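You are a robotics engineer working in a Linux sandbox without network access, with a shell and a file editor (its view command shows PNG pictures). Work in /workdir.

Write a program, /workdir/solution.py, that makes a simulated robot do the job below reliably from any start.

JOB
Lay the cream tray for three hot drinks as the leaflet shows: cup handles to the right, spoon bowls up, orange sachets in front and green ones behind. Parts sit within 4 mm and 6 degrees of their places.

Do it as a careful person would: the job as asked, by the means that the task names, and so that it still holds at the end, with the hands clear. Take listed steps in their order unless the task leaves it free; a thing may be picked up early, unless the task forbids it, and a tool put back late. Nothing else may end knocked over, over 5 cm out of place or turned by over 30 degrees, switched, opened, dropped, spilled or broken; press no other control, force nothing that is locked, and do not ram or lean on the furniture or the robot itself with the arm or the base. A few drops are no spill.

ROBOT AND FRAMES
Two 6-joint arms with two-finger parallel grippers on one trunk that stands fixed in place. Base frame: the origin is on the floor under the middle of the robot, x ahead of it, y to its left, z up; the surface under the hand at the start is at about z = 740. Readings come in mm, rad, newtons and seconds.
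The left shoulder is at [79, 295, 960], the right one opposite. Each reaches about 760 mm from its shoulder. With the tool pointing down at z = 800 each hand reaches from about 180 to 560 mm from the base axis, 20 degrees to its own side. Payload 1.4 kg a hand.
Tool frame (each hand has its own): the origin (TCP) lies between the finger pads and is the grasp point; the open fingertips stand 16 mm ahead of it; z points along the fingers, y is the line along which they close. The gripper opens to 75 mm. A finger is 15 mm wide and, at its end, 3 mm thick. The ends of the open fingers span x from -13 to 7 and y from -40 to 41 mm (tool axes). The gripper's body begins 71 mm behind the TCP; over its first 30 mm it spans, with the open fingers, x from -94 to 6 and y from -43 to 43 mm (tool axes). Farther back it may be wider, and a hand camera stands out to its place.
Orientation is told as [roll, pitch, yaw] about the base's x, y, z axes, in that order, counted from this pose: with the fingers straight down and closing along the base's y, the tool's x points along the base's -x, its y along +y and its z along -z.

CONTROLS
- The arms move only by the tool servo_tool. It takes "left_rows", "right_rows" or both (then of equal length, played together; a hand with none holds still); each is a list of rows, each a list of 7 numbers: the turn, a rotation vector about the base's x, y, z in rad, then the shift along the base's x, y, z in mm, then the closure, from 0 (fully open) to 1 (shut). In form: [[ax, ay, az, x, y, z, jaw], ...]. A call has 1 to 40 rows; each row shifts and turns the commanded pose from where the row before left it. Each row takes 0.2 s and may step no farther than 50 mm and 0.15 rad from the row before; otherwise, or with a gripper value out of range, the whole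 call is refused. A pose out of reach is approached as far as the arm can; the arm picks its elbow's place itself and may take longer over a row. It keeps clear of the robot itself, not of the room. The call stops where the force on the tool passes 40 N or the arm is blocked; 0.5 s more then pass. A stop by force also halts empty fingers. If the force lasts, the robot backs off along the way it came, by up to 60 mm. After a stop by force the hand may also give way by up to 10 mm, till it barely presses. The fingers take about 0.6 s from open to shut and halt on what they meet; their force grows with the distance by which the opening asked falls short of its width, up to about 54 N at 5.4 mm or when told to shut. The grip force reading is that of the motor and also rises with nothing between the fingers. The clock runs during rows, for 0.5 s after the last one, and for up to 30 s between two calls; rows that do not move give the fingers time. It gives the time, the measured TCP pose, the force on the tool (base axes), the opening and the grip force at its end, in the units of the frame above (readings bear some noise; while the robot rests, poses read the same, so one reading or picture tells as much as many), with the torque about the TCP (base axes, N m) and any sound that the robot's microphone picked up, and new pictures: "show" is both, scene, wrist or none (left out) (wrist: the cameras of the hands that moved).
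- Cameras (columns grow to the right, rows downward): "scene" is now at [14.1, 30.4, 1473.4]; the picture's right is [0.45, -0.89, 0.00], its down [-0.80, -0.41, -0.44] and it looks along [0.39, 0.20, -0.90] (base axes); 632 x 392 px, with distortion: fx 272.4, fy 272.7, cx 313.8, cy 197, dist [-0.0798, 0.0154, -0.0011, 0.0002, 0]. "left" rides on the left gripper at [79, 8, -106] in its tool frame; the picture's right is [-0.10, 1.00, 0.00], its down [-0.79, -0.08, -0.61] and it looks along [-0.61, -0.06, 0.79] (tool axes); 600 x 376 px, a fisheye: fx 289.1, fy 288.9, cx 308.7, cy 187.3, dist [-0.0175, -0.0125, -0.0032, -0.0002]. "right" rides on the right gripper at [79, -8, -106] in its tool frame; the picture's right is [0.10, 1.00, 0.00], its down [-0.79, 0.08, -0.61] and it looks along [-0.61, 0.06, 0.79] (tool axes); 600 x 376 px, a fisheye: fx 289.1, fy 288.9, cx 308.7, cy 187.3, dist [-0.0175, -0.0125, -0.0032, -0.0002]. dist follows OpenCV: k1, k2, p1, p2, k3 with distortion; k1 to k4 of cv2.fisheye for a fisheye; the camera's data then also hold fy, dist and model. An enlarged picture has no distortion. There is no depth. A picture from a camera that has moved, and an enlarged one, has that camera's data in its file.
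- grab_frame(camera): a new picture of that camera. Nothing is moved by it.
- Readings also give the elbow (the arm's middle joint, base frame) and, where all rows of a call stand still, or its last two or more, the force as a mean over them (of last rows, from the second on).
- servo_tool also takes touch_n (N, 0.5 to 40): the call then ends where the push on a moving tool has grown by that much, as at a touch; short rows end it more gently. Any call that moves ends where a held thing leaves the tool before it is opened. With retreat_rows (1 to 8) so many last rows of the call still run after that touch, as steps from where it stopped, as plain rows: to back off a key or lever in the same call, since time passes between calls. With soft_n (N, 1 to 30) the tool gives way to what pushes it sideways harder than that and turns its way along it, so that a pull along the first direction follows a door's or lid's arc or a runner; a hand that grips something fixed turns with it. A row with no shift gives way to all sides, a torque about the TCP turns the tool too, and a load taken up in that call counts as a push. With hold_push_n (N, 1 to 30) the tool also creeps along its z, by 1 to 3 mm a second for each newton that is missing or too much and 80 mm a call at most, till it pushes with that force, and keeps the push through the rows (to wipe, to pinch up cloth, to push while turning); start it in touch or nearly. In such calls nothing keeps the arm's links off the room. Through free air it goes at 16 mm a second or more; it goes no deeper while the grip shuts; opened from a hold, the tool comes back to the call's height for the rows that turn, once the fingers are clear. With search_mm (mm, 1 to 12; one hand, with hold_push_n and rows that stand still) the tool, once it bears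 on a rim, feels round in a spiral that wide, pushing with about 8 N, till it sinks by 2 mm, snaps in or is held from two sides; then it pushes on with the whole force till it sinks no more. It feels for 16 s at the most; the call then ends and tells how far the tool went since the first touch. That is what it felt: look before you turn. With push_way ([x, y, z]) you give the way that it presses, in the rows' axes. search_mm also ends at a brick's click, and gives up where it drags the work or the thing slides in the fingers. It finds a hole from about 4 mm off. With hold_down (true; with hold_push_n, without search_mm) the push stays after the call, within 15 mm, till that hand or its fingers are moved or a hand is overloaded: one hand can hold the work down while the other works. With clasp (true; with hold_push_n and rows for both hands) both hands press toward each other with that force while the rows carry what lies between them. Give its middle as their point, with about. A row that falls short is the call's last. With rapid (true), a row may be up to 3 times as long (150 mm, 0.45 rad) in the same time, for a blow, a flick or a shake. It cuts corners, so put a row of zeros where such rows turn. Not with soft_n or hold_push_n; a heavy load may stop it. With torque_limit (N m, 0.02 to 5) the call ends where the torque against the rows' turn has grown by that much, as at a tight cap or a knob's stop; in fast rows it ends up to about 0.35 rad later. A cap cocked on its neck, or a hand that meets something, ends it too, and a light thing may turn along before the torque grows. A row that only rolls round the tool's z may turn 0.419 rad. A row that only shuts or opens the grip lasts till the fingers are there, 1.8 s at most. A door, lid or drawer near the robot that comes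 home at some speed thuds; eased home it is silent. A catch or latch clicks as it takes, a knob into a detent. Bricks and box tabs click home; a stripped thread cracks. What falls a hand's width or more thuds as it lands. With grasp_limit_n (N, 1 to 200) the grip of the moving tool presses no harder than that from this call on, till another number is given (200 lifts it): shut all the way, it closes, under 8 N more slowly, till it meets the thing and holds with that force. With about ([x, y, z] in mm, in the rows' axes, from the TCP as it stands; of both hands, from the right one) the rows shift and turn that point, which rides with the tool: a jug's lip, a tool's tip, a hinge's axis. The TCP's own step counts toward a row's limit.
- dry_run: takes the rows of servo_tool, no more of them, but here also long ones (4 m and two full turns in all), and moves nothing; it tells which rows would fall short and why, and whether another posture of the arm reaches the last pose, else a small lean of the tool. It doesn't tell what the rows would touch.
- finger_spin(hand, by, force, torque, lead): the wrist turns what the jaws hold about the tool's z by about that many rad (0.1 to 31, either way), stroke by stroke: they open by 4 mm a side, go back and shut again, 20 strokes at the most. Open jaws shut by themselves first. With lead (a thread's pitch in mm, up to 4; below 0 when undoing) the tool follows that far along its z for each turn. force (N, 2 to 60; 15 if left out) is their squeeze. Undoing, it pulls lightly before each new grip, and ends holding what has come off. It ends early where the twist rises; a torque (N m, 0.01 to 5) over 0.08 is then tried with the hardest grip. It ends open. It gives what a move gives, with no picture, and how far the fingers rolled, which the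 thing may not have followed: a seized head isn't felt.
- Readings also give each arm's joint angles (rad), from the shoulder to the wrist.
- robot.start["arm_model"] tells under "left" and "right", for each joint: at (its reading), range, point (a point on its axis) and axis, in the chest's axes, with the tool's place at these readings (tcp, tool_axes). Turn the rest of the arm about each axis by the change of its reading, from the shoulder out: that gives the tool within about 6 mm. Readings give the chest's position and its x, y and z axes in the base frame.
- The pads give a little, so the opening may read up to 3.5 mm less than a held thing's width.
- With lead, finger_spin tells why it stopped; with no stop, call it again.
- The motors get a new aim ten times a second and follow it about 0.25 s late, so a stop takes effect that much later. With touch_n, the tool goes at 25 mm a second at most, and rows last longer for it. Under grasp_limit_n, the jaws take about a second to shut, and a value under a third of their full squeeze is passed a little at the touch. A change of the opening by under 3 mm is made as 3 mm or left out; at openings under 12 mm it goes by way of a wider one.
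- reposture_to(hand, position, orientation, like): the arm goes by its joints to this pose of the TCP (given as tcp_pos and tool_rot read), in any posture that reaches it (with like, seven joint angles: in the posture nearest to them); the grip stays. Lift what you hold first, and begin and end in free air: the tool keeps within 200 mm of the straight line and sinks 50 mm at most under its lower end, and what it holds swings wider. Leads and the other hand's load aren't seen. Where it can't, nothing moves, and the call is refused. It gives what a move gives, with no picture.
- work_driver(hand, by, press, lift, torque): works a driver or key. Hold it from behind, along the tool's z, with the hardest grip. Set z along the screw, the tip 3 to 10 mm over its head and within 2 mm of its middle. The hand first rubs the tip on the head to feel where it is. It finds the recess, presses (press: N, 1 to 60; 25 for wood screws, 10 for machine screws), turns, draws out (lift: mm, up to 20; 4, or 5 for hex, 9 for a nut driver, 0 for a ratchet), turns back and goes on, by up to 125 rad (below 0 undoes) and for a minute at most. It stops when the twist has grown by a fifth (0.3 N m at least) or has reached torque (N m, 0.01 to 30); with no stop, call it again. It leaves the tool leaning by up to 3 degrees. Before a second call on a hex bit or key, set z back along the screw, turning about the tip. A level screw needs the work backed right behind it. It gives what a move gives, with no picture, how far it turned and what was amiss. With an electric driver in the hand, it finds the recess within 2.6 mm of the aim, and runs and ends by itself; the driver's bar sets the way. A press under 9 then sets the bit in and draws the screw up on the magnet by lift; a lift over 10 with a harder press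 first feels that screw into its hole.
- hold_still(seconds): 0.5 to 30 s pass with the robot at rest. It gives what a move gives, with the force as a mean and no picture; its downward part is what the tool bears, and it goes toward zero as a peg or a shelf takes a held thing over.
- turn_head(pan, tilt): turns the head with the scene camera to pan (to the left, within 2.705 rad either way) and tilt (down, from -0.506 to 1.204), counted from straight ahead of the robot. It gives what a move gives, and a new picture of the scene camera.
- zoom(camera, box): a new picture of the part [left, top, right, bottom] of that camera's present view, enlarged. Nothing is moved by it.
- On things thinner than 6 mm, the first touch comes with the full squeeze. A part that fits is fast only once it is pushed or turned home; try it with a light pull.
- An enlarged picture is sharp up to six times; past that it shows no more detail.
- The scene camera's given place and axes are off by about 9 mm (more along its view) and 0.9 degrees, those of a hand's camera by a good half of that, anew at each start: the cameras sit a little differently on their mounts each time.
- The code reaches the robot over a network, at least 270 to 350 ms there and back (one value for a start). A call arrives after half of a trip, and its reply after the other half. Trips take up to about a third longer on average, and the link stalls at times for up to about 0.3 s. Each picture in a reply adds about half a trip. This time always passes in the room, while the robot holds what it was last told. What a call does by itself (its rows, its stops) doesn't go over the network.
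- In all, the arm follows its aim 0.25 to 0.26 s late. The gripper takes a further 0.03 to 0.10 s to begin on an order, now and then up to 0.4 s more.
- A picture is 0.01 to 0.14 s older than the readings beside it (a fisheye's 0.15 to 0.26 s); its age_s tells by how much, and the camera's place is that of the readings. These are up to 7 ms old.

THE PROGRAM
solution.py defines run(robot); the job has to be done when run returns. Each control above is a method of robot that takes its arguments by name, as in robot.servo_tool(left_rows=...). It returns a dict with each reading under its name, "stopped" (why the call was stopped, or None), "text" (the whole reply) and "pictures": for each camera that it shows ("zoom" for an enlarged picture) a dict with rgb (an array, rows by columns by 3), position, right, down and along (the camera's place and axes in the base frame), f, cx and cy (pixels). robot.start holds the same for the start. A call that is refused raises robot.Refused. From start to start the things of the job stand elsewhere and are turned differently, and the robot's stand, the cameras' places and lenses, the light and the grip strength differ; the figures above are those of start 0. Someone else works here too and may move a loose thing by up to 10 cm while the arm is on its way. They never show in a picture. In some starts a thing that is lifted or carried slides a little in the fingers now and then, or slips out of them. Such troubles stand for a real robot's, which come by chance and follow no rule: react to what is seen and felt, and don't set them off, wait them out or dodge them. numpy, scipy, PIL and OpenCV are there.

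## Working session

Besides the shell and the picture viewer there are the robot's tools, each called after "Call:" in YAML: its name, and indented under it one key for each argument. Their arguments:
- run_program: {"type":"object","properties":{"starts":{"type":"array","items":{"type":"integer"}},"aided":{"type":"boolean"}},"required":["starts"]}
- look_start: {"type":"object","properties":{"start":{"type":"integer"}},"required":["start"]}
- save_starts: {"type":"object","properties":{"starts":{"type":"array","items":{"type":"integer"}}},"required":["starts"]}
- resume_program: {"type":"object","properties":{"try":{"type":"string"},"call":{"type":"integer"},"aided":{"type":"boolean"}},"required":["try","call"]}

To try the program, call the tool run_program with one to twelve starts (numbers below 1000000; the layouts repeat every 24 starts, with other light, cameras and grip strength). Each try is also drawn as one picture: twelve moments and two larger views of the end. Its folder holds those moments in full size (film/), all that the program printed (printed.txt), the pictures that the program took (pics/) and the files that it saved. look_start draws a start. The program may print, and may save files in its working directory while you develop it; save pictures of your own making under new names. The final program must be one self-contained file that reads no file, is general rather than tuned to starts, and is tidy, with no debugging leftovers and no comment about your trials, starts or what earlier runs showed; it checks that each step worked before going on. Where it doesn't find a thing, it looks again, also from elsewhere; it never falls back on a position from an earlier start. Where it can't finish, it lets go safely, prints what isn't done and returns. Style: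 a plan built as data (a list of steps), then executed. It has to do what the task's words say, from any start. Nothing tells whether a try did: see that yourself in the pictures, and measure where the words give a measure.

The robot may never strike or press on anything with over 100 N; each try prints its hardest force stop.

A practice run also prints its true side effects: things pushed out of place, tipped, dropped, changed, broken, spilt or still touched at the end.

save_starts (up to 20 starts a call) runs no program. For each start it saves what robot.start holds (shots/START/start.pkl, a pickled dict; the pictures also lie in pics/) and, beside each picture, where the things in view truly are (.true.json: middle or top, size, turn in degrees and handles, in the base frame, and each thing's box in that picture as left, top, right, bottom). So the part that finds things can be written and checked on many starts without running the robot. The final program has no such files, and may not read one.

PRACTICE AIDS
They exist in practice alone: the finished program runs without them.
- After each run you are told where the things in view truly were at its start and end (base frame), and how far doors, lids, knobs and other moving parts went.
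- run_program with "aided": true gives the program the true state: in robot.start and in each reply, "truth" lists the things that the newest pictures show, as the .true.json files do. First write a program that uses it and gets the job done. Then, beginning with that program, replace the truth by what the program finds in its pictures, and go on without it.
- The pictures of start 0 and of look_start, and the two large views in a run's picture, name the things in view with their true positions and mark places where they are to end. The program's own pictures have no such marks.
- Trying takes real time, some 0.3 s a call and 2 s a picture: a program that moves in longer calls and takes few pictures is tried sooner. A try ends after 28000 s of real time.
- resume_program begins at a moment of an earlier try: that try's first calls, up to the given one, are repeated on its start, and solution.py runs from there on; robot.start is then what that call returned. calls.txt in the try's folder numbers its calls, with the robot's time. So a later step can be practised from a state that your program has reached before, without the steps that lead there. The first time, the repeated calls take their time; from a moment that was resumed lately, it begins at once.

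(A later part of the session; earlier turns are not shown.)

```bash
cd /workdir; cat src/d_shapes.py
```

```text
# ------------------------------------------------------------------ shapes
# Each shape has its origin under the middle of its foot, with z up.

TABLE, MAT = 740.0, 749.0
FINGERTIP = 15.5


@dataclass(eq=False)
class Solid:
    """A box, or a cylinder about its z axis."""
    frame: np.ndarray
    half: np.ndarray
    round: bool = False

    def moved(self, T):
        return Solid(T @ self.frame, self.half, self.round)

    def distance(self, points):
        p = np.abs(apply(inverse(self.frame), points))
        d = p - self.half
        if self.round:
            d = np.stack([np.hypot(p[..., 0], p[..., 1]) - self.half[0], d[..., 2]], -1)
        return np.linalg.norm(np.maximum(d, 0), axis=-1) + np.minimum(d.max(-1), 0)

    def hides(self, points, eye, margin=0.0):
        local, half = inverse(self.frame), self.half + margin
        p = apply(local, points)
        d = apply(local, eye) - p + 1e-7
        near, far = np.sort([(-half - p) / d, (half - p) / d], axis=0)
        near, far = near.max(-1), far.min(-1)
        if self.round:
            length = (d[:, :2] ** 2).sum(1)
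            middle = -(p * d)[:, :2].sum(1) / length
            chord = np.sqrt(np.maximum(middle ** 2 - ((p[:, :2] ** 2).sum(1) - half[0] ** 2) / length, 0))
            near, far = np.maximum(near, middle - chord), np.minimum(far, middle + chord)
        return (far > near) & (far > 0) & (near < 1)

    def skin(self):
        """Points all over the surface."""
        axes = [np.linspace(-h, h, int(h / 7) + 2) for h in self.half]
        if self.round:
            points = np.vstack([circle(self.half[0], z, int(self.half[0] / 2) + 6)[0] for z in axes[2]])
        else:
            points = np.array(list(product(*axes)))
        return apply(self.frame, points)


def block(x, y, half_x, half_y, bottom, top):
    return Solid(shift(x, y, (bottom + top) / 2), np.array([half_x, half_y, (top - bottom) / 2]))


def drum(radius, bottom, top, x=0.0, y=0.0):
    return Solid(shift(x, y, (bottom + top) / 2), np.array([radius, radius, (top - bottom) / 2]), True)


def facing(eye, at, normal):
    """Cosine between a surface's normal and the way to the eye."""
    return (unit(eye - at) * normal).sum(-1)


def circle(radius, z, count):
    """Points, tangents and radial directions of a level circle."""
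    a = np.linspace(0, 2 * np.pi, count, endpoint=False)
    radial = np.c_[np.cos(a), np.sin(a), np.zeros(count)]
    return radius * radial + z * Z, radial[:, [1, 0, 2]] * [-1, 1, 0], radial


def ring(radius, z, way, kind, weight=1.0, count=40):
    at, along, radial = circle(radius, z, count)
    return Edges.of(at, along, way * radial, kind, weight)


def segment(a, b, out, kind, weight=1.0, count=8):
    a, b = np.asarray(a, float), np.asarray(b, float)
    return Edges.of(a + ((np.arange(count) + 0.5) / count)[:, None] * (b - a), unit(b - a), out, kind, weight)


def rectangle(centre, half, z):
    """The four sides of a level rectangle: both ends, the outward direction and the half length."""
    for out, along, a, b in ((X, Y, *half), (-X, Y, *half), (Y, X, *half[::-1]), (-Y, X, *half[::-1])):
        middle = np.array([*centre, z]) + out * a
        yield middle - along * b, middle + along * b, out, b


def turned_outline(profile, eye, kind, count=48):
    """The silhouette of a convex turned body, whose profile (radius, z) runs from bottom to top."""
    profile = np.array(profile, float)
    slopes = [(0, -1)] + [unit([dz, -dr]) for dr, dz in np.diff(profile, axis=0)] + [(0, 1)]
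    parts = []
    for (radius, z), below, above in zip(profile, slopes, slopes[1:]):
        at, along, radial = circle(radius, z, count)
        first, second = (n[0] * radial + n[1] * Z for n in (below, above))
        parts.append(Edges.of(at, along, unit(first + second), kind)[facing(eye, at, first) * facing(eye, at, second) < 0])
    for (r0, z0), (r1, z1) in zip(profile, profile[1:]):
        cosine = (r0 + (r1 - r0) / (z1 - z0) * (eye[2] - z0)) / max(norm(eye[:2]), 1e-6)
        for way in (1, -1) if abs(cosine) < 1 else ():
            angle = np.arctan2(eye[1], eye[0]) + way * np.arccos(cosine)
            out = np.array([np.cos(angle), np.sin(angle), 0])
            steps = int((z1 - z0) / 5 * np.sqrt(1 - unit(eye - z0 * Z)[2] ** 2)) + 1
            parts.append(segment(r0 * out + z0 * Z, r1 * out + z1 * Z, out, kind, 1, steps))
    return Edges.join(parts)


def hull_outline(points, eye, kind, spacing):
    """The silhouette of the convex hull of these points."""
    sight = unit(points.mean(0) - eye)
    plane = np.linalg.svd(sight[None])[2][1:]
    flat = (points - eye) @ plane.T / ((points - eye) @ sight)[:, None] * norm(points.mean(0) - eye)
    order = cv2.convexHull(flat.astype(np.float32), returnPoints=False).ravel()
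    order = np.r_[order, order[0]]
    marks = np.r_[0, np.cumsum(np.linalg.norm(np.diff(flat[order], axis=0), axis=1))]
    s = np.linspace(0, marks[-1], int(marks[-1] / spacing) + 4, endpoint=False)
    at, before, after = (np.array([np.interp(s + d, marks[:-1], c, period=marks[-1]) for c in points[order[:-1]].T]).T
                         for d in (0, -0.5, 0.5))
    out = unit(np.cross(after - before, sight))
    return Edges.of(at, unit(after - before), out * np.sign((out * (at - points.mean(0))).sum(1, keepdims=True)), kind)


def near_side(edges, eye):
    return edges[facing(eye, edges.at, unit(edges.at * [1, 1, 0])) > 0.1]


def band_outline(inner, outer, bottom, top, eye, kind, count=32):
    """The outer and inner silhouettes of a low ring."""
    parts = []
    for radius, way in ((outer, 1), (inner, -1)):
        at, along, radial = circle(radius, bottom, count)
        away = facing(eye, at, way * radial) < 0
        parts.append(Edges.of(at + np.outer(away, Z) * (top - bottom), along, way * radial, kind, np.where(away, 1, .5)))
    return Edges.join(parts)


def block_outline(half, bottom, top, eye, kind):
    """The top edges of a block, and the lower and upright ones of its silhouette."""
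    parts = []
    for a, b, out, length in rectangle((0, 0), half, top):
        parts.append(segment(a, b, out, kind, 1, int(length / 5)))
        if facing(eye, a, out) > 0.1:
            parts.append(segment(a + (bottom - top) * Z, b + (bottom - top) * Z, out, kind, 0.3, int(length / 10)))
    for sx, sy in product((1, -1), repeat=2):
        corner = np.array([sx * half[0], sy * half[1], 0])
        if facing(eye, corner, sx * X) * facing(eye, corner, sy * Y) < 0:
            parts.append(segment(corner, corner + top * Z, unit([sx, sy, 0]), kind, 1, 5))
    return Edges.join(parts)


def slot_places(x, y):
    """The six slots of a sachet rack, from the front to the back, left before right."""
    return [(x + 27.0 * row, y + 35.0 * column) for row in (-1, 0, 1) for column in (1, -1)]


def slot_edges(x, y, half, z, kind):
    return Edges.join([segment(a, b, -out, kind, 1, 7 if length > 20 else 2) for centre in slot_places(x, y)
                       for a, b, out, length in rectangle(centre, half, z)])


def pinch(azimuth, lean):
    """A tool that closes level. Its camera looks toward the azimuth, and its fingers lean that way."""
    return turn(Z, azimuth) @ turn(Y, -lean) @ DOWN


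def tip_at(point, tool):
    """The tool, so turned, with the middle between its fingertips at the point."""
    return pose(point) @ tool @ shift(z=-FINGERTIP)


def rim_grasps(inner, outer, height, depth, flare, leans):
    """Grasps with one finger on each side of a round wall, which flares outward by so many degrees."""
    corners = np.array([(-46, 0, -31), (-15, 0, 3), (-5.5, 0, FINGERTIP), (6.5, 0, FINGERTIP), (6.5, 0, -31)])
    finger, grasps = np.vstack([np.linspace(a, b, 50) for a, b in zip(corners, corners[1:])]), []
    for way, lean in product((90, -90), leans):
        outline = apply(pinch(0, lean), finger)
        lowest = outline[:, 2].min()
        deep = next(d for d in np.arange(depth, 0, -0.5) if np.ptp(outline[outline[:, 2] < lowest + d, 0]) < 28)
        chord = outline[outline[:, 2] < lowest + deep, 0]
        radius = (outer + np.sqrt(inner ** 2 - np.ptp(chord) ** 2 / 4)) / 2
        wall = shift(radius, 0, height) @ turn(Y, flare) @ turn(Z, way)
        grasps.append(wall @ shift(-(chord.min() + chord.max()) / 2, 0, -deep - lowest) @ pinch(0, lean))
    return grasps


def all_round(grasps):
    return [turn(Z, azimuth) @ grasp for grasp in grasps for azimuth in range(0, 360, 15)]


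class Shape:
    solids = []
    grasps = []             # tool poses in its frame
    width, gap, squeeze = 0.0, 0.0, 0.0         # where it is gripped; how far the fingers open; newtons
    depth = 0.0             # how far the fingers go along it
    lift = 35.0             # how far it has to be lifted to be clear of all that stands round it
    wall = 0.0              # how far a thing that stands in it has to be lifted at least
    rise = 0.0              # how far the hand goes up as it lets go, to keep its lower finger clear
    leans = [([0], [0])]    # the styles of lifting it: heights, and how far it leans to the robot there to spare the reach
    awkwardness = 0.0       # the cost of each grasp as such
    full = False            # whether it would spill
    play = (1.0, 0.5, 1.2, 0.8, 1.2, 1.0)       # how far it may shift and turn in the fingers, in tool axes
    period = 0.0            # the turn after which it looks the same again; 0 if it is round
    rests = [[shift(z=-3)], [shift(z=-5) @ turn(axis, 15) for axis in (X, -X, Y, -Y)]]    # looked for in these, in turn
    samples = 50            # how many edge points that takes
    tips = True             # whether it is small enough to stand tilted on the mat's edge
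    flat = False            # whether it is thin: it lies flat between the fingers, and may lean where it stands
    slim = False            # whether the fingers come and go along their own length, and it can pass from hand to hand
    twists = (0,)           # the angles by which the closing fingers can turn it where it stands
    drift = (0.4, 0.4, 0.3, 0.2, 0.2, 0.8)      # how far a fitted pose is still doubted at the next look
    settling = (2, 2, 0.3, 0.7, 0.7, 8)         # how far it may have moved in its place
    wobbles = []            # the turns there, if any, that a fit would not find by itself

    def __init__(self):
        self.skin = np.vstack([solid.skin() for solid in self.solids])
        self.middle = (self.skin.min(0) + self.skin.max(0)) / 2 * Z
        self.grasps = np.array(self.grasps)
        self.radius = np.linalg.norm(self.skin - self.middle, axis=1).max()

    def body(self, eye, colour):
        raise NotImplementedError

    def turnable(self, grasps):
        """Which of these grasps can twist it."""
        return np.zeros(len(grasps), bool)

    def marks(self, eye, colour):
        """The edges that tell the turn of a round body."""
        return None

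    def edges(self, eye, colour):
        return Edges.join([part for part in (self.body(eye, colour), self.marks(eye, colour)) if part is not None])


class Furniture(Shape):
    """The large things that stand level and are not carried."""
    rests = [[turn(Z, yaw) for yaw in yaws] for yaws in ((-5, 0, 5), (-20, -15, -10, 10, 15, 20))]
    period, tips, drift = 180.0, False, (0.5, 0.5, 0.2, 0.05, 0.05, 0.3)


class Tray(Furniture):
    FLOOR = 4.6
    SAUCER_RINGS = {"red": (-61.7, 128.0), "green": (-61.7, 0.0), "blue": (-61.7, -128.0)}
    HOLDER_RING = (72.3, 148.7)
    JAR_RINGS = {"white": (75.3, -92.15), "yellow": (75.3, -158.15)}
    RINGS = ([(*at, 32.5, 35.5, 2.1) for at in SAUCER_RINGS.values()] + [(*HOLDER_RING, 37.6, 40.2, 6.2)]
             + [(*at, 28.6, 31.4, 6.1) for at in JAR_RINGS.values()])
    RACK, RACK_HALF, RACK_TOP = (72.3, 21.0), (43.8, 71.9), 38.0
    rests, samples = [[turn(Z, yaw) for yaw in yaws] for yaws in ((-3, 0, 3), (-12, -9, -6, 6, 9, 12))], 90

    def __init__(self):
        self.rack = block(*self.RACK, *self.RACK_HALF, 0, self.RACK_TOP)
        self.solids = ([self.rack, block(0, 0, 129.6, 199.8, -5, self.FLOOR - 1)]
                       + [block(127.1 * s, 0, 2.5, 199.8, 0, 19.7) for s in (1, -1)]
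                       + [block(0, 197.3 * s, 129.6, 2.5, 0, 19.7) for s in (1, -1)]
                       + [drum(outer, 0, self.FLOOR + height, x, y) for x, y, _, outer, height in self.RINGS])
        super().__init__()

    def body(self, eye, colour):
        parts = [slot_edges(*self.RACK, (7.55, 32.5), self.RACK_TOP, BRIGHT)]
        for x, y, inner, outer, height in self.RINGS:
            parts.append(band_outline(inner, outer, self.FLOOR, self.FLOOR + height, eye - [x, y, 0], DARK).moved(shift(x, y)))
        for a, b, out, _ in rectangle(self.RACK, self.RACK_HALF, self.RACK_TOP):
            front = facing(eye, a, out) > 0
            drop = (self.FLOOR - self.RACK_TOP) * Z * front
            parts.append(segment(a + drop, b + drop, out, DARK, .5 if front else 1, 16))
        for a, b, out, _ in rectangle((0, 0), (127.6, 197.8), 17.7):
            rim = segment(0.93 * a + 0.07 * b, 0.07 * a + 0.93 * b, out, BRIGHT, 0.7, 30)
            bulge = unit(np.cross(rim.along, eye - rim.at))
            rim.at = rim.at + 2.0 * bulge * np.sign(bulge @ out)[:, None]
            parts.append(rim[facing(eye, rim.at, out) < 0.05])
        edges = Edges.join(parts)
        return edges[~self.rack.hides(edges.at, eye, -0.5)]


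class SachetBox(Furniture):
    FLOOR, TOP = 4.0, 37.8
    solids = [block(0, 0, 44.1, 71.8, 0, TOP)]

    def body(self, eye, colour):
        return Edges.join([block_outline((44.1, 71.8), 1.8, self.TOP, eye, colour),
                           slot_edges(0, 0, (7.94, 32.65), self.TOP, ANY)])


class FullSachetBox(SachetBox):
    """The box as it looks with all six sachets in it."""
    samples = 90

    def body(self, eye, colour):
        places = [shift(x, y, self.FLOOR) for x, y in slot_places(0, 0)]
        edges = Edges.join([super().body(eye, colour)]
                           + [SACHET.body(apply(inverse(T), eye), ANY).moved(T) for T in places])
        blocks = self.solids + [SACHET.solids[0].moved(T) for T in places]
        return edges[~np.any([solid.hides(edges.at + 6 * unit(eye - edges.at), eye) for solid in blocks], axis=0)]


class SpoonStand(Furniture):
    FLOOR, TOP, HOLES = 4.0, 45.5, (-42.0, 0.0, 42.0)
    solids = [block(0, 0, 60.2, 16.9, 0, TOP)]

    def body(self, eye, colour):
        return Edges.join([block_outline((60.2, 16.9), 0.5, self.TOP, eye, ANY)]
                          + [ring(5.55, self.TOP, 1, DARK, 1, 10).moved(shift(x)) for x in self.HOLES])


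class Leaflet(Furniture):
    SHEET = turn(Y, 28)
    solids = [block(12, 0, 16, 213, 0, 300).moved(SHEET), block(85, 0, 70, 213, 0, 100)]
    rests = [[upright(0, 0, TABLE - MAT, yaw) for yaw in range(-21, 22, 3)]]

    def body(self, eye, colour):
        sides = [segment(a, b, out, BRIGHT if out[0] else ANY, 1, 20)
                 for a, b, out, _ in rectangle((148.5, 0), (148.5, 210), 0)]
        return Edges.join(sides).moved(self.SHEET @ turn(Y, -90))


class Sachet(Shape):
    HEIGHT = 82.0
    solids = [block(0, 0, 3.5, 30, 0, HEIGHT)]
    grasps = [turn(Z, way) @ shift(offset, 0, height) @ pinch(0, lean) for way in (90, -90)
              for lean in range(-60, 71, 5) for offset, height in ((0, 69), (-11, 70), (11, 70), (-18, 72))]
    width, gap, squeeze, depth, lift = 7.0, 17.0, 10.0, 30.0, 92.0
    leans = [([54, 84], [0, 12]), ([0, 30, 92], [0, 10, 14]), ([0, 30, 92], [2.5, 12, 17])]
    awkwardness = np.array([(grasp[1, 3] / 14) ** 2 for grasp in grasps])
    play, drift = (1.5, 0.2, 1.5, 0.3, 2.0, 0.4), (0.4, 0.4, 0.1, 0.2, 0.4, 0.4)
    period, flat = 180.0, True
    settling, wobbles = (2, 2, 0.3, 0.7, 2, 3), [turn(Y, 4), turn(Y, -4)]

    def body(self, eye, colour):
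        face, openness = np.sign(eye[0]) * 3.0, abs(unit(eye - 49 * Z)[0])
        parts = [segment((0, -28, 82.5), (0, 28, 82.5), Z, colour, 1, 14), segment((0, -28, 0), (0, 28, 0), -Z, ANY, 0.5, 10)]
        z = np.arange(2.0, 82.0, 4.0)
        for s in (1, -1):
            at = np.c_[0 * z, s * (27.8 + 2.2 * (z / 41 - 1) ** 2), z]
            parts.append(Edges.of(at, Z, s * Y, np.where(z > 49, colour, ANY), np.where(z > 49, 1, 0.5)))
        parts += [segment((face, -16, 49.3), (face, 16, 49.3), -Z, colour, 0.5, 8),
                  ring(9.5, 0, 1, colour, 0.5, 12).moved(shift(face, 0, 36.3) @ turn(Y, 90))]
        return Edges.join(parts)[:None if openness > 0.25 else 0]       # edge on, its bulge hides its seams


class Spoon(Shape):
    """The hollow of its bowl faces along -x."""
    HEIGHT = 122.0
    BOWL = np.vstack([(x, 0, 105) + circle(size, 0, 32)[0][:, [2, 0, 1]] * (0, 11.5, 17)
                      for x, size in ((-2.3, 1), (-1.2, 1), (1.0, 0.72), (2.4, 0.3))])
    HANDLE = np.array([(x, s * y, z) for x, s in product((-1.6, 1.6), (1, -1))
                       for y, z in ((2.0, 0), (4.0, 2), (4.8, 6), (4.5, 40), (2.7, 89))])
    solids = [block(0, 0, 2, 5, 0, 88), block(0, 0, 3, 11.5, 88, HEIGHT)]
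    width, gap, squeeze, depth, lift = 5.0, 16.0, 15.0, 22.0, 52.0
    leans = [([54, 84], [0, 7]), ([0, 22, 50, 82], [0, 3, 7, 11]), ([0, 22, 50, 82], [2.5, 6, 10, 15])]
    play, drift = (1.5, 0.5, 1.5, 1.0, 3.0, 2.0), (0.4, 0.4, 0.1, 0.6, 0.6, 2.0)
    period, flat, slim, twists = 360.0, True, True, (0, 15, -15, 30, -30)
    settling = (0.7, 0.7, 0.3, 2, 2, 4)
    wobbles = [turn(axis, 3.5) for axis in (X, -X, Y, -Y)] + [turn(Z, yaw) for yaw in (15, -15, 30, -30, 50, -50, 80, -80)]

    def __init__(self):
        def grasps(ways, heights, leans):
            return [turn(Z, way) @ tip_at((8 * np.sin(lean * DEG), 0, height - 8 * np.cos(lean * DEG)), pinch(0, lean))
                    for way, height, lean in product(ways, heights, leans)]
        hand = hand_spheres(3.2, 0)
        on_handle = grasps((90, -90, 0, 180), (58, 66, 74), (-105, -90, -75, -60, -50, -40, 75, 90, 105))
        self.grasps = grasps((90, -90), [106], range(-90, 91, 10)) + [
            grasp for grasp in on_handle if (cdist(self.BOWL, apply(grasp, hand[:, :3])) - hand[:, 3]).min() > 3]
        super().__init__()

    def turnable(self, grasps):
        return (np.abs(grasps[:, 0, 1]) > 0.9) & (grasps[:, 2, 3] < 88)

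    def body(self, eye, colour):
        bowl, handle = hull_outline(self.BOWL, eye, ANY, 3.0), hull_outline(self.HANDLE, eye, ANY, 4.0)
        behind_bowl = block(0, 0, 2.3, 9, 89, 120).hides(handle.at, eye)
        return Edges.join([bowl[bowl.at[:, 2] > 89], handle[(handle.at[:, 2] < 87) & ~behind_bowl]])


class Holder(Shape):
    FLOOR, HEIGHT, TUBE_TOP = 3.0, 72.0, 55.8
    TUBES = [turn(Z, azimuth) @ shift(19.0) for azimuth in (0, -120, 120)]
    solids = [drum(36, 0, HEIGHT)]
    grasps = all_round(rim_grasps(32.8, 36, HEIGHT, 12, 0, range(-40, 71, 10)))
    width, gap, squeeze, depth, wall = 5.5, 18.0, 25.0, 13.0, 82.0
    period, drift, wobbles = 120.0, (0.4, 0.4, 0.3, 0.2, 0.2, 2.0), [turn(Z, 8), turn(Z, -8)]

    def body(self, eye, colour):
        rim = band_outline(32.8, 36, 68, 72, eye, DARK, 48)
        return Edges.join([near_side(ring(35.2, 1, 1, colour), eye), turned_outline([(35.3, 1), (35.3, 10)], eye, colour, 0),
                           turned_outline([(35.0, 10), (35.0, 66)], eye, colour, 0),
                           rim[(rim.weight == 1) | (facing(eye, rim.at, unit(rim.at * [1, 1, 0])) < 0.2)]])

    def marks(self, eye, colour):
        parts = []
        for tube in self.TUBES:
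            near = apply(inverse(tube), eye)
            parts += [part.moved(tube) for part in (
                ring(9.4, self.TUBE_TOP, 1, ANY, 1, 28), near_side(ring(8.4, self.TUBE_TOP, -1, BRIGHT, 1, 28), near),
                turned_outline([(9.4, 30), (9.4, self.TUBE_TOP)], near, DARK, 0))]
        edges = Edges.join(parts)
        mouth = edges.at + (eye - edges.at) * (self.HEIGHT - edges.at[:, 2:]) / (eye[2] - edges.at[:, 2:])
        behind = [drum(9.0, 0, self.TUBE_TOP - 0.5).moved(tube).hides(edges.at, eye) for tube in self.TUBES]
        return edges[(np.hypot(mouth[:, 0], mouth[:, 1]) < 32) & ~np.any(behind, axis=0)]


class Jar(Shape):
    HEIGHT = 50.5
    solids = [drum(27.15, 0, HEIGHT)]
    grasps = all_round([shift(z=37) @ pinch(0, lean) @ shift(z=-3) for lean in range(-20, 51, 10)])
    width, gap, squeeze, depth = 54.2, 67.0, 20.0, 28.0
    full = True

    def body(self, eye, colour):
        return Edges.join([turned_outline([(26.8, 1), (27.0, self.HEIGHT)], eye, colour),
                           near_side(ring(27.0, self.HEIGHT, 1, BRIGHT), eye), ring(23.4, self.HEIGHT, -1, BRIGHT)])


class Lid(Shape):
    SEAT, HEIGHT = 6.7, 31.0
    solids = [drum(27.2, 0, 14), drum(8, 14, HEIGHT)]
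    grasps = all_round([tip_at((5 * np.sin(lean * DEG), 0, 17 + 5 * abs(np.sin(lean * DEG))), pinch(0, lean))
                        for lean in range(-20, 41, 10)])
    width, gap, squeeze, depth = 16.0, 32.0, 15.0, 15.0

    def body(self, eye, colour):
        disc = ring(27.2, 9.8, 1, colour, 1, 48)
        disc.kind = np.where(facing(eye, disc.at, disc.out) > 0.3, BRIGHT, colour)
        return Edges.join([disc[~self.solids[1].hides(disc.at, eye, 1)], ring(6, 31, 1, ANY, 0.3, 12),
                           turned_outline([(8, 17), (8, 28)], eye, ANY, 0)])


class Saucer(Shape):
    WELL, HEIGHT = 4.7, 20.4
    solids = [drum(54.6, 12, HEIGHT), drum(45, 0, 12)]
    grasps = all_round([shift(54.6, 0, 19.4) @ turn(Y, 55) @ turn(Z, way) @ tip_at((-2.5 + 0.17 * lean, 0, -14 + 0.08 * lean), pinch(0, lean))
                        for way in (90, -90) for lean in (0, 12, 24)])
    width, gap, squeeze, depth, rise = 3.0, 12.5, 30.0, 14.0, 5.0

    def body(self, eye, colour):
        return turned_outline([(30, 1), (54.6, 18.9), (54.6, self.HEIGHT)], eye, colour, 72)


class Cup(Shape):
    HEIGHT = 52.7
    PROFILE = [(19.5, 0), (25, 8), (29.6, 15), (32.5, 25), (34.6, 38), (36.08, HEIGHT)]
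    HANDLE = np.array([(36, 0, 44), (42, 0, 45.2), (48, 0, 45), (52.5, 0, 42.7), (55, 0, 39), (55.3, 0, 34.5), (54, 0, 30),
                       (47, 0, 25.5), (40, 0, 22.3), (34, 0, 19.8)], float)
    solids = [drum(36.1, 20, HEIGHT), drum(32, 0, 20), block(46, 0, 13, 3.5, 18, 49)]
    grasps = [grasp for grasp in all_round(rim_grasps(32.6, 36.1, HEIGHT, 17, 5, range(-10, 51, 10))) if grasp[0, 3] < 18]
    width, gap, squeeze, depth = 5.5, 20.0, 30.0, 18.0
    period, wobbles = 360.0, [turn(Z, 8), turn(Z, -8)]

    def body(self, eye, colour):
        return Edges.join([turned_outline(self.PROFILE, eye, colour), ring(32.56, self.HEIGHT, -1, colour, 1, 48)])

    def marks(self, eye, colour):
        at = np.vstack([self.HANDLE[:-1] + share * np.diff(self.HANDLE, axis=0) for share in (0.25, 0.75)])
        along = unit(np.vstack([np.diff(self.HANDLE, axis=0)] * 2))
        out = unit(np.cross(along, eye - at))
        edges = Edges.join([Edges.of(at + 3.5 * way * out, along, way * out, ANY) for way in (1, -1)])
        return edges[~drum(36.5, 15, self.HEIGHT).hides(edges.at, eye)]


class Fingers(Shape):
    """The outline of both fingers as the hand's camera sees it, in the tool frame."""

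    def __init__(self, width):
        self.width = width

    def body(self, eye, colour):
        parts = []
        for s in (1, -1):
            def edge(a, b, out, count):
                return segment(*([x, s * (self.width / 2 + y), z] for x, y, z in (a, b)), out, DARK, 1, count)
            parts += [edge((6, 2.96, 13), (6, 7.5, -12.4), s * Y, 14), edge((6, 7.5, -12.4), (6, 23.4, -50.6), s * Y, 20),
                      edge((6, 23.4, -53), (6, 23.4, -63), s * Y, 5), edge((6, .8, 14.3), (6, 2, 14.3), Z, 3)]
            if self.width > 35:
                parts += [edge((5, .23, 15), (-5, .23, 15), -s * Y, 5), edge((-6, .23, 14), (-15, -.1, 3), -s * Y, 6),
                          edge((-15, -.1, 3), (-46, 2, -31), -s * Y, 14)]
        return Edges.join(parts)


TRAY, BOX, FULL_BOX, STAND, LEAFLET = Tray(), SachetBox(), FullSachetBox(), SpoonStand(), Leaflet()
SACHET, SPOON, HOLDER, JAR, LID, SAUCER, CUP = Sachet(), Spoon(), Holder(), Jar(), Lid(), Saucer(), Cup()
```

```bash
cd /workdir; cat src/e_world.py
```

```text
# ------------------------------------------------------------------ what the robot knows of its table

WORK_AREA = np.array([[180.0, -580.0], [820.0, 880.0]])
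ROBOT_PLATE = block(0, 0, 172, 432, 800, 863)
HEAD_POSES = ((0.3, 1.0), (0.1, 0.9), (0.6, 0.9))      # pan and tilt
NOWHERE = shift(z=-3000)
HEAD_CAMERA_SPREAD = (9, 9, 12, 1, 1, 1)
STEADY = (1e-3,) * 6
FOUND, FOUND_LEVEL = (10, 10, 4, 8, 8, 8), (8, 8, 0.3, 0.1, 0.1, 5)
TRAY_DRIFT = (0.5, 0.5, 1e-3, 1e-3, 1e-3, 0.15)
SEEN_FROM_AFAR = (2.5, 2.5, 2.0, 1.0, 1.0, 2.0)
SLIDING = np.array([1, 0, 1, 0, 1, 0])      # the ways in which a thing can slide between the fingers
SEEN_WELL, SEEN_IN_PART, BORNE_OUT = 25, 18, 0.5
CREAM = np.array([1.0, 0.98, 0.88])


def spread(deviations):
    return np.diag(np.square(deviations, dtype=float))


def shaded(points, eye, spheres):
    """Which of the points lie behind one of the spheres; those round the eye itself do not count."""
    ranges = np.linalg.norm(points - eye, axis=1, keepdims=True)
    centres, radii = spheres[:, :3] - eye, spheres[:, 3]
    distances = np.linalg.norm(centres, axis=1)
    ahead = (points - eye) / ranges @ centres.T
    crossed = (distances ** 2 - ahead ** 2 < radii ** 2) & (ahead > 0) & (ahead < ranges + radii)
    return crossed[:, distances > radii + 15].any(1)


@dataclass(eq=False)
class Thing:
    """A thing whose pose is kept in the frame of its support, so that it moves along with that."""
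    name: str
    shape: Shape
    colour: int = ANY
    local: np.ndarray = None
    covariance: np.ndarray = None
    support: "Thing" = None
    last: np.ndarray = None     # its pose when it was lost

    @property
    def lost(self):
        return self.pose[2, 3] < 0

    @property
    def lift(self):
        """How far it has to be lifted to be clear of all that stands round it."""
        return max(self.shape.lift, self.support.shape.wall if self.support else 0)

    @property
    def frame(self):
        return self.support.pose if self.support else np.eye(4)

    @property
    def pose(self):
        return self.frame @ self.local

    @pose.setter
    def pose(self, T):
        self.local = inverse(self.frame) @ T

    @property
    def level(self):
        return self.support.level + 1 if self.support else 0

    @property
    def solids(self):
        return [solid.moved(self.pose) for solid in self.shape.solids]

    @property
    def middle(self):
        return apply(self.pose, self.shape.middle)

    def put(self, T, deviations, support=None):
        self.support, self.covariance = support, spread(deviations)
        self.pose = T

    def lose(self):
        self.last = self.pose
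        self.put(NOWHERE, FOUND)

    def seen(self, T, covariance, doubt=STEADY):
        """Take in a fitted pose; a round thing keeps its turn."""
        if not self.shape.period:
            T = T @ turn(Z, yaw_of(self.pose) - yaw_of(T))
        self.pose, self.covariance = T, covariance + spread(self.shape.drift) + spread(doubt)
        if not self.shape.flat and tilt_of(T) < 3.0:
            self.pose = upright(*self.middle - self.shape.middle, yaw_of(T))
            keep = np.array([1, 1, 1, 0.3, 0.3, 1])
            self.covariance = self.covariance * np.outer(keep, keep)


class World:
    """The things on the table, placed in the frame of the head camera, and the ways to look at them."""

    def __init__(self, robot, arms):
        self.robot, self.arms, self.things = robot, arms, []
        self.scene = self.tray = None
        self.whites = {}

    def other(self, arm):
        return self.arms[arm is self.arms[0]]

    def load(self, thing):
        """The thing, if there is one, and all that stands on it."""
        return [thing, *(other for other in self.things if other.support is thing)] if thing else []

    def solids(self, but=()):
        return [ROBOT_PLATE] + [solid for thing in self.things if thing not in but for solid in thing.solids]

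    def hidden(self, view, points, thing=None):
        """Which of the points lie behind another thing or behind the robot."""
        eye = view.pose[:3, 3]
        hidden = np.zeros(len(points), bool)
        for solid in self.solids(but=[thing]):
            hidden |= solid.hides(points, eye, 0.3)
        for arm in self.arms:
            own = arm is view.arm
            hidden |= shaded(points, eye, arm.spheres(view.pose @ inverse(arm.mount) if own else None) + [0, 0, 0, 2 - own])
        return hidden

    def outline(self, view, thing):
        edges = thing.shape.edges(apply(inverse(thing.pose), view.pose[:3, 3]), thing.colour)
        edges = edges[view.shows(view.pixels(apply(thing.pose, edges.at)))]
        return edges[~self.hidden(view, apply(thing.pose, edges.at), thing)]

    def fit(self, views, things, reaches, landmarks=(), camera=spread(STEADY), start=None):
        """Fit the first view's camera, with this covariance, and the things to the pictures; landmarks stay put.

        A thing in the hand that took the first view moves with the camera, and within the fingers.
        """
        eye, origin, arm = views[0], views[0].pose, views[0].arm
        poses, frames = [thing.pose for thing in things], [inverse(thing.frame) for thing in things]

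        def assume(x):
            eye.pose = nudged(origin, x[:6])
            for thing, T, frame, delta in zip(things, poses, frames, x[6:].reshape(-1, 6)):
                if arm and thing is arm.held:
                    thing.local = eye.pose @ inverse(arm.mount) @ nudged(np.eye(4), delta) @ arm.first_grip
                else:
                    thing.local = frame @ nudged(T, delta)
        prior = block_diag(camera, *[thing.covariance for thing in things])
        start = None if start is None else np.pad(start, (0, len(prior) - len(start)))
        return fit_edges(list(product(views, [*things, *landmarks])), self.outline, assume, prior, reaches, start)

    def balance(self, view):
        """Learn from the tray's cream floor how white looks to this camera."""
        points = apply(self.tray.pose, [(x, y, TRAY.FLOOR) for x in range(-105, 20, 15) for y in range(-180, 181, 15)])
        points = points[view.shows(view.pixels(points)) & ~self.hidden(view, points, self.tray)]
        if len(points) > 20:
            self.whites[view.arm] = np.median(view.sample(view.pixels(points)), axis=0) / CREAM

    def colours(self, view, pixels):
        return view.sample(pixels) / self.whites.get(view.arm, 200.0)

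    def colour_seen(self, view, thing):
        """How much of what lies just within the thing's outline has its colour."""
        edges = self.outline(view, thing)
        edges = edges[edges.kind == thing.colour].moved(thing.pose)
        if thing.colour == ANY or len(edges) < 5:
            return 1.0
        uv, normal = edge_pixels(view, edges)
        scale = view.focal[0] / norm(thing.middle - view.pose[:3, 3])
        return colour_share(self.colours(view, uv - normal * max(1.8 * scale, 1.5)), thing.colour)

    def zoom(self, point, radius):
        """An enlarged picture of the head camera round a point."""
        scene = self.scene
        middle = scene.pixels(point)
        half = min(radius / norm(point - scene.pose[:3, 3]) * scene.focal[0], scene.height / 2)
        middle = np.clip(middle, half, np.array([scene.width, scene.height]) - half)
        box = [float(v) for v in (*middle - half, *middle + half)]
        return View(self.robot.zoom(camera="scene", box=box)["pictures"]["zoom"], scene.pose)

    def close_up(self, thing):
        return self.zoom(thing.middle, max(1.15 * thing.shape.radius, 165))

    def overview(self):
        return [self.zoom(np.array([400.0, y, MAT]), 440) for y in (480, -150)]

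    def open_ground(self, view, thing):
        """A picture that is 1 where nothing that is known stands in the way."""
        v, u = np.mgrid[:view.height:6, :view.width:6]
        rays = view.rays(np.c_[u.ravel(), v.ravel()]) @ view.pose[:3, :3].T
        points = view.pose[:3, 3] + rays * (MAT + 22 - view.pose[2, 3]) / np.minimum(rays[:, 2:], -0.05)
        free = ~self.hidden(view, points, thing).reshape(v.shape)
        return cv2.resize(free.astype(np.float32), (view.width, view.height))

    def sightings(self, view, thing, area, rests):
        """Poses within the area at which the thing's outline would suit the picture, with their merits."""
        shape, ground, found = thing.shape, self.open_ground(view, thing), []
        distance = norm(view.pose[:3, 3] - [*np.mean(area, axis=0), MAT])
        step, cell = 4.0, 4.0 * np.clip(distance // 16, 12, 50)
        axis = np.arange(-cell / 2 - step, cell / 2 + step + 0.1, step)
        shifts = np.stack(np.meshgrid(axis, axis, [0]), -1).reshape(-1, 3)
        blur = round(float(np.clip(2.0 * view.focal[0] / distance, 1.2, 3.0)), 1)
        for x, y in product(*[np.arange(low + cell / 2, high + cell / 2, cell) for low, high in area.T]):
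            if view.shows(view.pixels(shifts[::7] + [x, y, MAT])).mean() < 0.2:
                continue
            for rest in rests:
                T = shift(x, y, MAT) @ rest
                edges = shape.body(apply(inverse(T), view.pose[:3, 3]), thing.colour).thinned(shape.samples).moved(T)
                if not len(edges):
                    continue
                uv = view.pixels(edges.at[:, None] + shifts)
                shown = view.sample(uv, ground) * view.shows(uv)
                normal = edge_pixels(view, edges)[1]
                merit = edge_merit(view, uv, normal, edges.kind, blur)
                merit = edges.weight @ (merit * shown) / np.maximum(edges.weight @ shown, 0.65 * edges.weight.sum())
                peaks = np.flatnonzero((maximum_filter(merit.reshape(len(axis), -1), 5).ravel() == merit) & (merit > 0.05))
                coloured = edges.kind == thing.colour
                if thing.colour != ANY and coloured.any() and len(peaks):
                    within = (uv[:, peaks] - 2 * blur * normal[:, None])[coloured].swapaxes(0, 1)
                    merit[peaks] *= 0.2 + np.minimum(colour_share(self.colours(view, within), thing.colour), 0.6)
                found += [(merit[i], view, pose(shifts[i]) @ T) for i in peaks]
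        return found

    def face(self, view, thing):
        """Turn a round thing so that its handle or its tubes suit the picture."""
        trials = []
        for yaw in np.arange(0, thing.shape.period, 4.0):
            T = thing.pose @ turn(Z, yaw)
            marks = thing.shape.marks(apply(inverse(T), view.pose[:3, 3]), thing.colour)
            if marks is None:
                return
            if len(marks):
                uv, normal = edge_pixels(view, marks.moved(T))
                merit = edge_merit(view, uv[:, None], normal, marks.kind, 1.2)[:, 0] * view.shows(uv)
                trials.append((merit.sum() / (len(marks) + 10), yaw))
        if trials:
            thing.pose = thing.pose @ turn(Z, max(trials)[1])

    def quality(self, view, thing, fit):
        return fit.support(thing) * min(1, fit.seen(thing) / SEEN_WELL, 2.5 * self.colour_seen(view, thing))

    def pin_down(self, view, thing):
        """Fit a thing whose pose is known only roughly, from several beginnings. Returns how good the best fit is."""
        rough, best = thing.pose, (0.0, thing.pose, thing.covariance)
        doubt = spread(FOUND if thing.shape.tips else FOUND_LEVEL)
        beginnings = [(0, 0, 0, 0, 0), (4, 0, 0, 0, 0), (-4, 0, 0, 0, 0), (0, 4, 0, 0, 0), (0, -4, 0, 0, 0)]
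        if thing.shape.tips:
            beginnings += [(0, 0, 0, 11, 0), (0, 0, 0, -11, 0), (0, 0, 0, 0, 11), (0, 0, 0, 0, -11)]
        for delta in beginnings:
            thing.pose, thing.covariance = rough, doubt
            start = nudged(pose(thing.middle), [*delta, 0]) @ inverse(pose(thing.middle)) @ rough
            self.fit([view], [thing], WIDE[:3], start=np.r_[np.zeros(6), difference(start, rough)])
            self.face(view, thing)
            fit = self.fit([view], [thing], WIDE[1:])
            merit = self.quality(view, thing, fit)
            if merit > best[0]:
                best = merit, thing.pose, fit.covariance[6:, 6:]
            if merit > 0.85:
                break
        thing.pose, thing.covariance = best[1:]
        return best[0]

    def candidates(self, thing, views, area, rests):
        """The few likeliest poses of the thing, each with the view that shows it."""
        thing.pose = NOWHERE
        others, chosen = self.solids(but=[thing]), []
        found = sorted((s for view in views for s in self.sightings(view, thing, area, rests)), key=lambda s: -s[0])
        for merit, view, T in found:
            core = apply(T, thing.shape.middle)
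            if len(chosen) == 4 or merit < 0.6 * found[0][0] and chosen:
                break
            if all(solid.distance(core) > 0 for solid in others) and all(norm(core - c) > 25 for c, _, _ in chosen):
                chosen.append((core, view, T))
        return [candidate[1:] for candidate in chosen]

    def search(self, thing, views, area=WORK_AREA, least=BORNE_OUT):
        """Look for a lost thing all over the area. Returns whether it was found with at least this quality."""
        best = least, NOWHERE, thing.covariance
        for view, T in (c for rests in thing.shape.rests for c in self.candidates(thing, views, area, rests)):
            thing.pose = T
            quality = self.pin_down(view if view.arm else self.close_up(thing), thing)
            note("sighting", thing.name, T[:3, 3], 0, round(quality, 2))
            best = max(best, (quality, thing.pose, thing.covariance), key=lambda b: b[0])
            if quality > 0.7:
                break
        thing.pose = best[1]
        if not thing.lost:
            thing.seen(best[1], best[2], SEEN_FROM_AFAR if thing.shape.tips else np.multiply(SEEN_FROM_AFAR, [1, 1, 1, .1, .1, .3]))
        return not thing.lost

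    def search_at(self, thing, places, least):
        """Look for a lost thing at these places. Returns whether it was found with at least this quality."""
        best = least, NOWHERE, None
        for place in places:
            T = min(place.poses(), key=lambda T: norm(difference(T, thing.last)[3:]))
            thing.put(T, (3, 3, 0.5, 3, 3, 8), place.support)
            view = self.close_up(thing)
            self.face(view, thing)
            quality = self.quality(view, thing, self.fit([view], [thing], WIDE))
            note("  sought at", thing.name, T[:3, 3], quality)
            best = max(best, (quality, thing.pose, place.support), key=lambda b: b[0])
        thing.put(best[1], SEEN_FROM_AFAR, best[2])
        return not thing.lost

    def agreement(self, views, thing):
        """How well the head's pictures bear out the pose that the thing is believed to have; 1 if they do not show it."""
        view, before = max(views, key=lambda view: len(self.outline(view, thing))), (thing.local, thing.covariance)
        thing.covariance = spread((2, 2, 1, 1, 1, 2) if thing.shape.tips else (1, 1, 0.3, 0.1, 0.1, 0.3))
        fit = self.fit([view], [thing], NEAR)
        quality = self.quality(view, thing, fit)
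        thing.local, thing.covariance = before
        note("doubt", thing.name, quality, fit.seen(thing))
        return quality if fit.seen(thing) >= SEEN_WELL else 1.0

    def measure(self, thing):
        """Fit a thing that stands in its place, and what stands on it, to a close picture of the head camera."""
        view = self.zoom(thing.middle, 125)
        for each in self.load(thing):
            before, attempts = (each.local, each.covariance), []
            for wobble in [np.eye(4), *each.shape.wobbles]:
                each.local, each.covariance = before[0] @ wobble, spread(each.shape.settling)
                fit = self.fit([view], [each], WIDE[1:])
                attempts.append((fit.support(each) - 2 * bool(attempts) / max(fit.seen(each), 1), fit, each.pose))
            _, fit, T = max(attempts, key=lambda attempt: attempt[0])
            each.local, each.covariance = before
            if fit.seen(each) >= SEEN_IN_PART and fit.support(each) > BORNE_OUT:
                each.seen(T, fit.covariance[6:, 6:])
            note("measure", each, fit, attempts)
        record(self, view, [], self.load(thing), [each.pose for each in self.load(thing)])

    def find_tray(self):
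        """Find the tray, and by it the true pose of the head camera."""
        tray = Thing("tray", TRAY)
        for pan, tilt in HEAD_POSES:
            self.scene = View(self.robot.turn_head(pan=pan, tilt=tilt)["pictures"]["scene"])
            views = self.overview()
            for _, T in (c for rests in TRAY.rests for c in self.candidates(tray, views, WORK_AREA, rests)):
                tray.put(T, (30, 30, 0.1, 0.02, 0.02, 4))
                view = self.close_up(tray)
                fit = self.fit([view], [tray], VERY_WIDE + WIDE, camera=spread(HEAD_CAMERA_SPREAD))
                if fit.support(tray) > 0.6:
                    self.scene.pose, self.tray = view.pose, tray
                    tray.covariance = spread(TRAY_DRIFT)
                    self.things.append(tray)
                    self.balance(view)
                    return
        raise Trouble("the tray is not in view")

    def expect(self, name, shape, colour):
        """A thing that is yet to be found."""
        self.things.append(Thing(name, shape, colour, self.tray.pose))
        self.things[-1].lose()
        return self.things[-1]

    def add(self, name, shape, support, local):
        thing = Thing(name, shape, ANY, local, spread((1.5, 1.5, 0.2, 0.5, 1.5, 1.5)), support)
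        self.things.append(thing)
        return thing

    def find_sachets(self, box):
        """Read the colour that stands in each slot of the supply box."""
        box.shape = BOX
        sachets = [self.add("sachet", SACHET, box, shift(x, y, BOX.FLOOR)) for x, y in slot_places(0, 0)]
        view = self.close_up(box)
        band = np.array([(-3, y, z) for y in np.linspace(-25, 25, 11) for z in (72, 75, 78)])
        for sachet in sachets:
            seen = self.colours(view, view.pixels(apply(sachet.pose, band)))
            colour = max(("orange", "purple", "green"), key=lambda name: colour_share(seen, COLOURS[name]))
            sachet.name, sachet.colour = colour + " sachet", COLOURS[colour]
            note(colour, colour_share(seen, sachet.colour))
        self.fit([view], [box, *sachets], WIDE[1:])

    def find_spoons(self, stand):
        spoons = [self.add("spoon", SPOON, stand, shift(x, 0, STAND.FLOOR)) for x in STAND.HOLES]
        self.fit([self.close_up(stand)], [stand, *spoons], WIDE[1:])

    def hand_view(self, arm):
        picture = arm.play_rows([], show="wrist")["pictures"][arm.name]
        return View(picture, arm.tool @ arm.mount, arm)

    def look_at_fingers(self, view):
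        """Learn how the camera sits on the hand. Returns whether the picture shows that."""
        arm = view.arm
        fingers, mount = Thing("fingers", Fingers(arm.width), local=np.eye(4)), arm.mount
        edges, fits = fingers.shape.body(None, ANY), []

        def assume(x):
            view.pose = nudged(mount, x)
        for depth in (0, 6, -6, 12, -12, 18, -18, 24, -24):
            start = np.r_[depth * mount[:3, 2], 0, 0, 0]
            assume(start)
            start[:3] -= 0.42 * mount[:3, :2] @ best_shift(view, edges, 36)
            fits.append(fit_edges([(view, fingers)], lambda *_: edges, assume, arm.covariance[MOUNT, MOUNT], WIDE, start))
            if fits[-1].support(fingers) > 0.85:
                break
        fit = max(fits, key=lambda fit: fit.support(fingers))
        note("fingers", fit.x, len(fits), fit.support(fingers))
        if fit.support(fingers) > 0.7:
            arm.learn(np.eye(len(arm.errors))[MOUNT], fit.x, fit.covariance)
        view.pose = arm.tool @ arm.mount
        return fit.support(fingers) > 0.7

    def look(self, arm, things=(), helpers=(), extra=(), view=None):
        """Fit the hand, these things and what it holds to a picture of its camera and any of the head's.

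        Helpers are fitted too but need not show. Returns the things that the pictures do not bear out; unless there
        are none, nothing is learnt.
        """
        view, tray = view or self.hand_view(arm), self.tray
        things = [*things, *([arm.held] if arm.held else [])]
        loose = [*things, *helpers, tray]
        camera, jacobian = arm.camera_belief()
        doubt = jacobian @ arm.covariance @ jacobian.T
        before, attempts = [(thing.local, thing.covariance) for thing in loose], []
        for boldly in (False, True):
            view.pose, start = camera, np.zeros(6 + 6 * len(loose))
            tray.covariance = spread(TRAY_DRIFT if extra else STEADY)
            if arm.held:
                arm.held.covariance = spread(arm.held.shape.play)
                start[6 * len(things):6 * len(things) + 6] = difference(arm.grip @ inverse(arm.first_grip), np.eye(4))
            if boldly:
                self.guess_shifts([view, *extra], things, start)
            fit = self.fit([view, *extra], loose, VERY_WIDE if boldly else WIDE, camera=doubt, start=start)
            supports = {thing: fit.support(thing) for thing in (*things, tray) if fit.seen(thing) >= (200 if thing is tray else 10)}
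            known = list(supports.values()) or [0]
            attempts.append((np.mean(known) - 0.05 * boldly, fit, supports, view.pose, [thing.pose for thing in loose]))
            for thing, state in zip(loose, before):
                thing.local, thing.covariance = state
            if min(known) > 0.65:
                break
        _, fit, supports, view.pose, poses = max(attempts, key=lambda attempt: attempt[0])
        note("look", arm, fit, things, len(attempts))
        record(self, view, extra, loose, poses)
        missed = [thing for thing, support in supports.items() if support < 0.42]
        if missed:
            return missed
        for i, (thing, T) in sorted(enumerate(zip(loose, poses), 1), key=lambda entry: entry[1][0].level):
            part = slice(6 * i, 6 * i + 6)
            if thing is arm.held:
                arm.grip = arm.mount @ inverse(view.pose) @ T
                if extra or norm(fit.x[part] / thing.shape.play) > 3:
                    arm.first_grip = nudged(np.eye(4), fit.x[part] * (SLIDING if thing.shape.flat else 1)) @ arm.first_grip
            elif thing in supports or fit.support(thing) > BORNE_OUT:
                thing.seen(T, fit.covariance[part, part])
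        arm.learn(jacobian, fit.x[:6], fit.covariance[:6, :6])
        return []

    def guess_shifts(self, views, things, start):
        """Where a fit from the believed poses fails, begin it from the best shift of each outline in the pictures."""
        arm, moves = views[0].arm, {}
        for i, thing in sorted(enumerate([self.tray, *things]), key=lambda entry: entry[1].level):
            view, edges = max(((view, self.outline(view, thing)) for view in views[:None if i else 1]), key=lambda v: len(v[1]))
            if len(edges) < (10 if i else 80):
                continue
            edges = edges.moved(thing.pose)
            middle, centre = view.pixels(edges.at).mean(0), edges.at.mean(0)
            seen, expected = view.rays([middle + best_shift(view, edges, 22 if i else 40), middle]) @ view.pose[:3, :3].T
            seen = rotvec_matrix(start[3:6] * DEG * (view is views[0])) @ seen
            move = norm(centre - view.pose[:3, 3]) * (seen - expected) - moves.get(thing.support, 0)
            if i == 0:
                start[3:6] = np.cross(seen, expected) / DEG
            elif thing is arm.held:
                start[6 * i:6 * i + 3] += move @ arm.tool[:3, :3] * SLIDING[:3]
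                thing.covariance = spread(thing.shape.play * (1 + 3 * SLIDING if thing.shape.flat else np.full(6, 3)))
            elif thing.shape.flat and thing.support:
                start[6 * i + 3:6 * i + 6] = np.clip(np.cross(Z, move) / max(centre[2] - thing.pose[2, 3], 40) / DEG, -8, 8)
                thing.covariance = thing.covariance + 4 * spread(thing.shape.settling)
            else:
                start[6 * i:6 * i + 3] = moves[thing] = move
                thing.covariance = thing.covariance + spread((6, 6, 2, 3, 3, 4) if thing.shape.tips else (6, 6, 0, 0, 0, 2))
```

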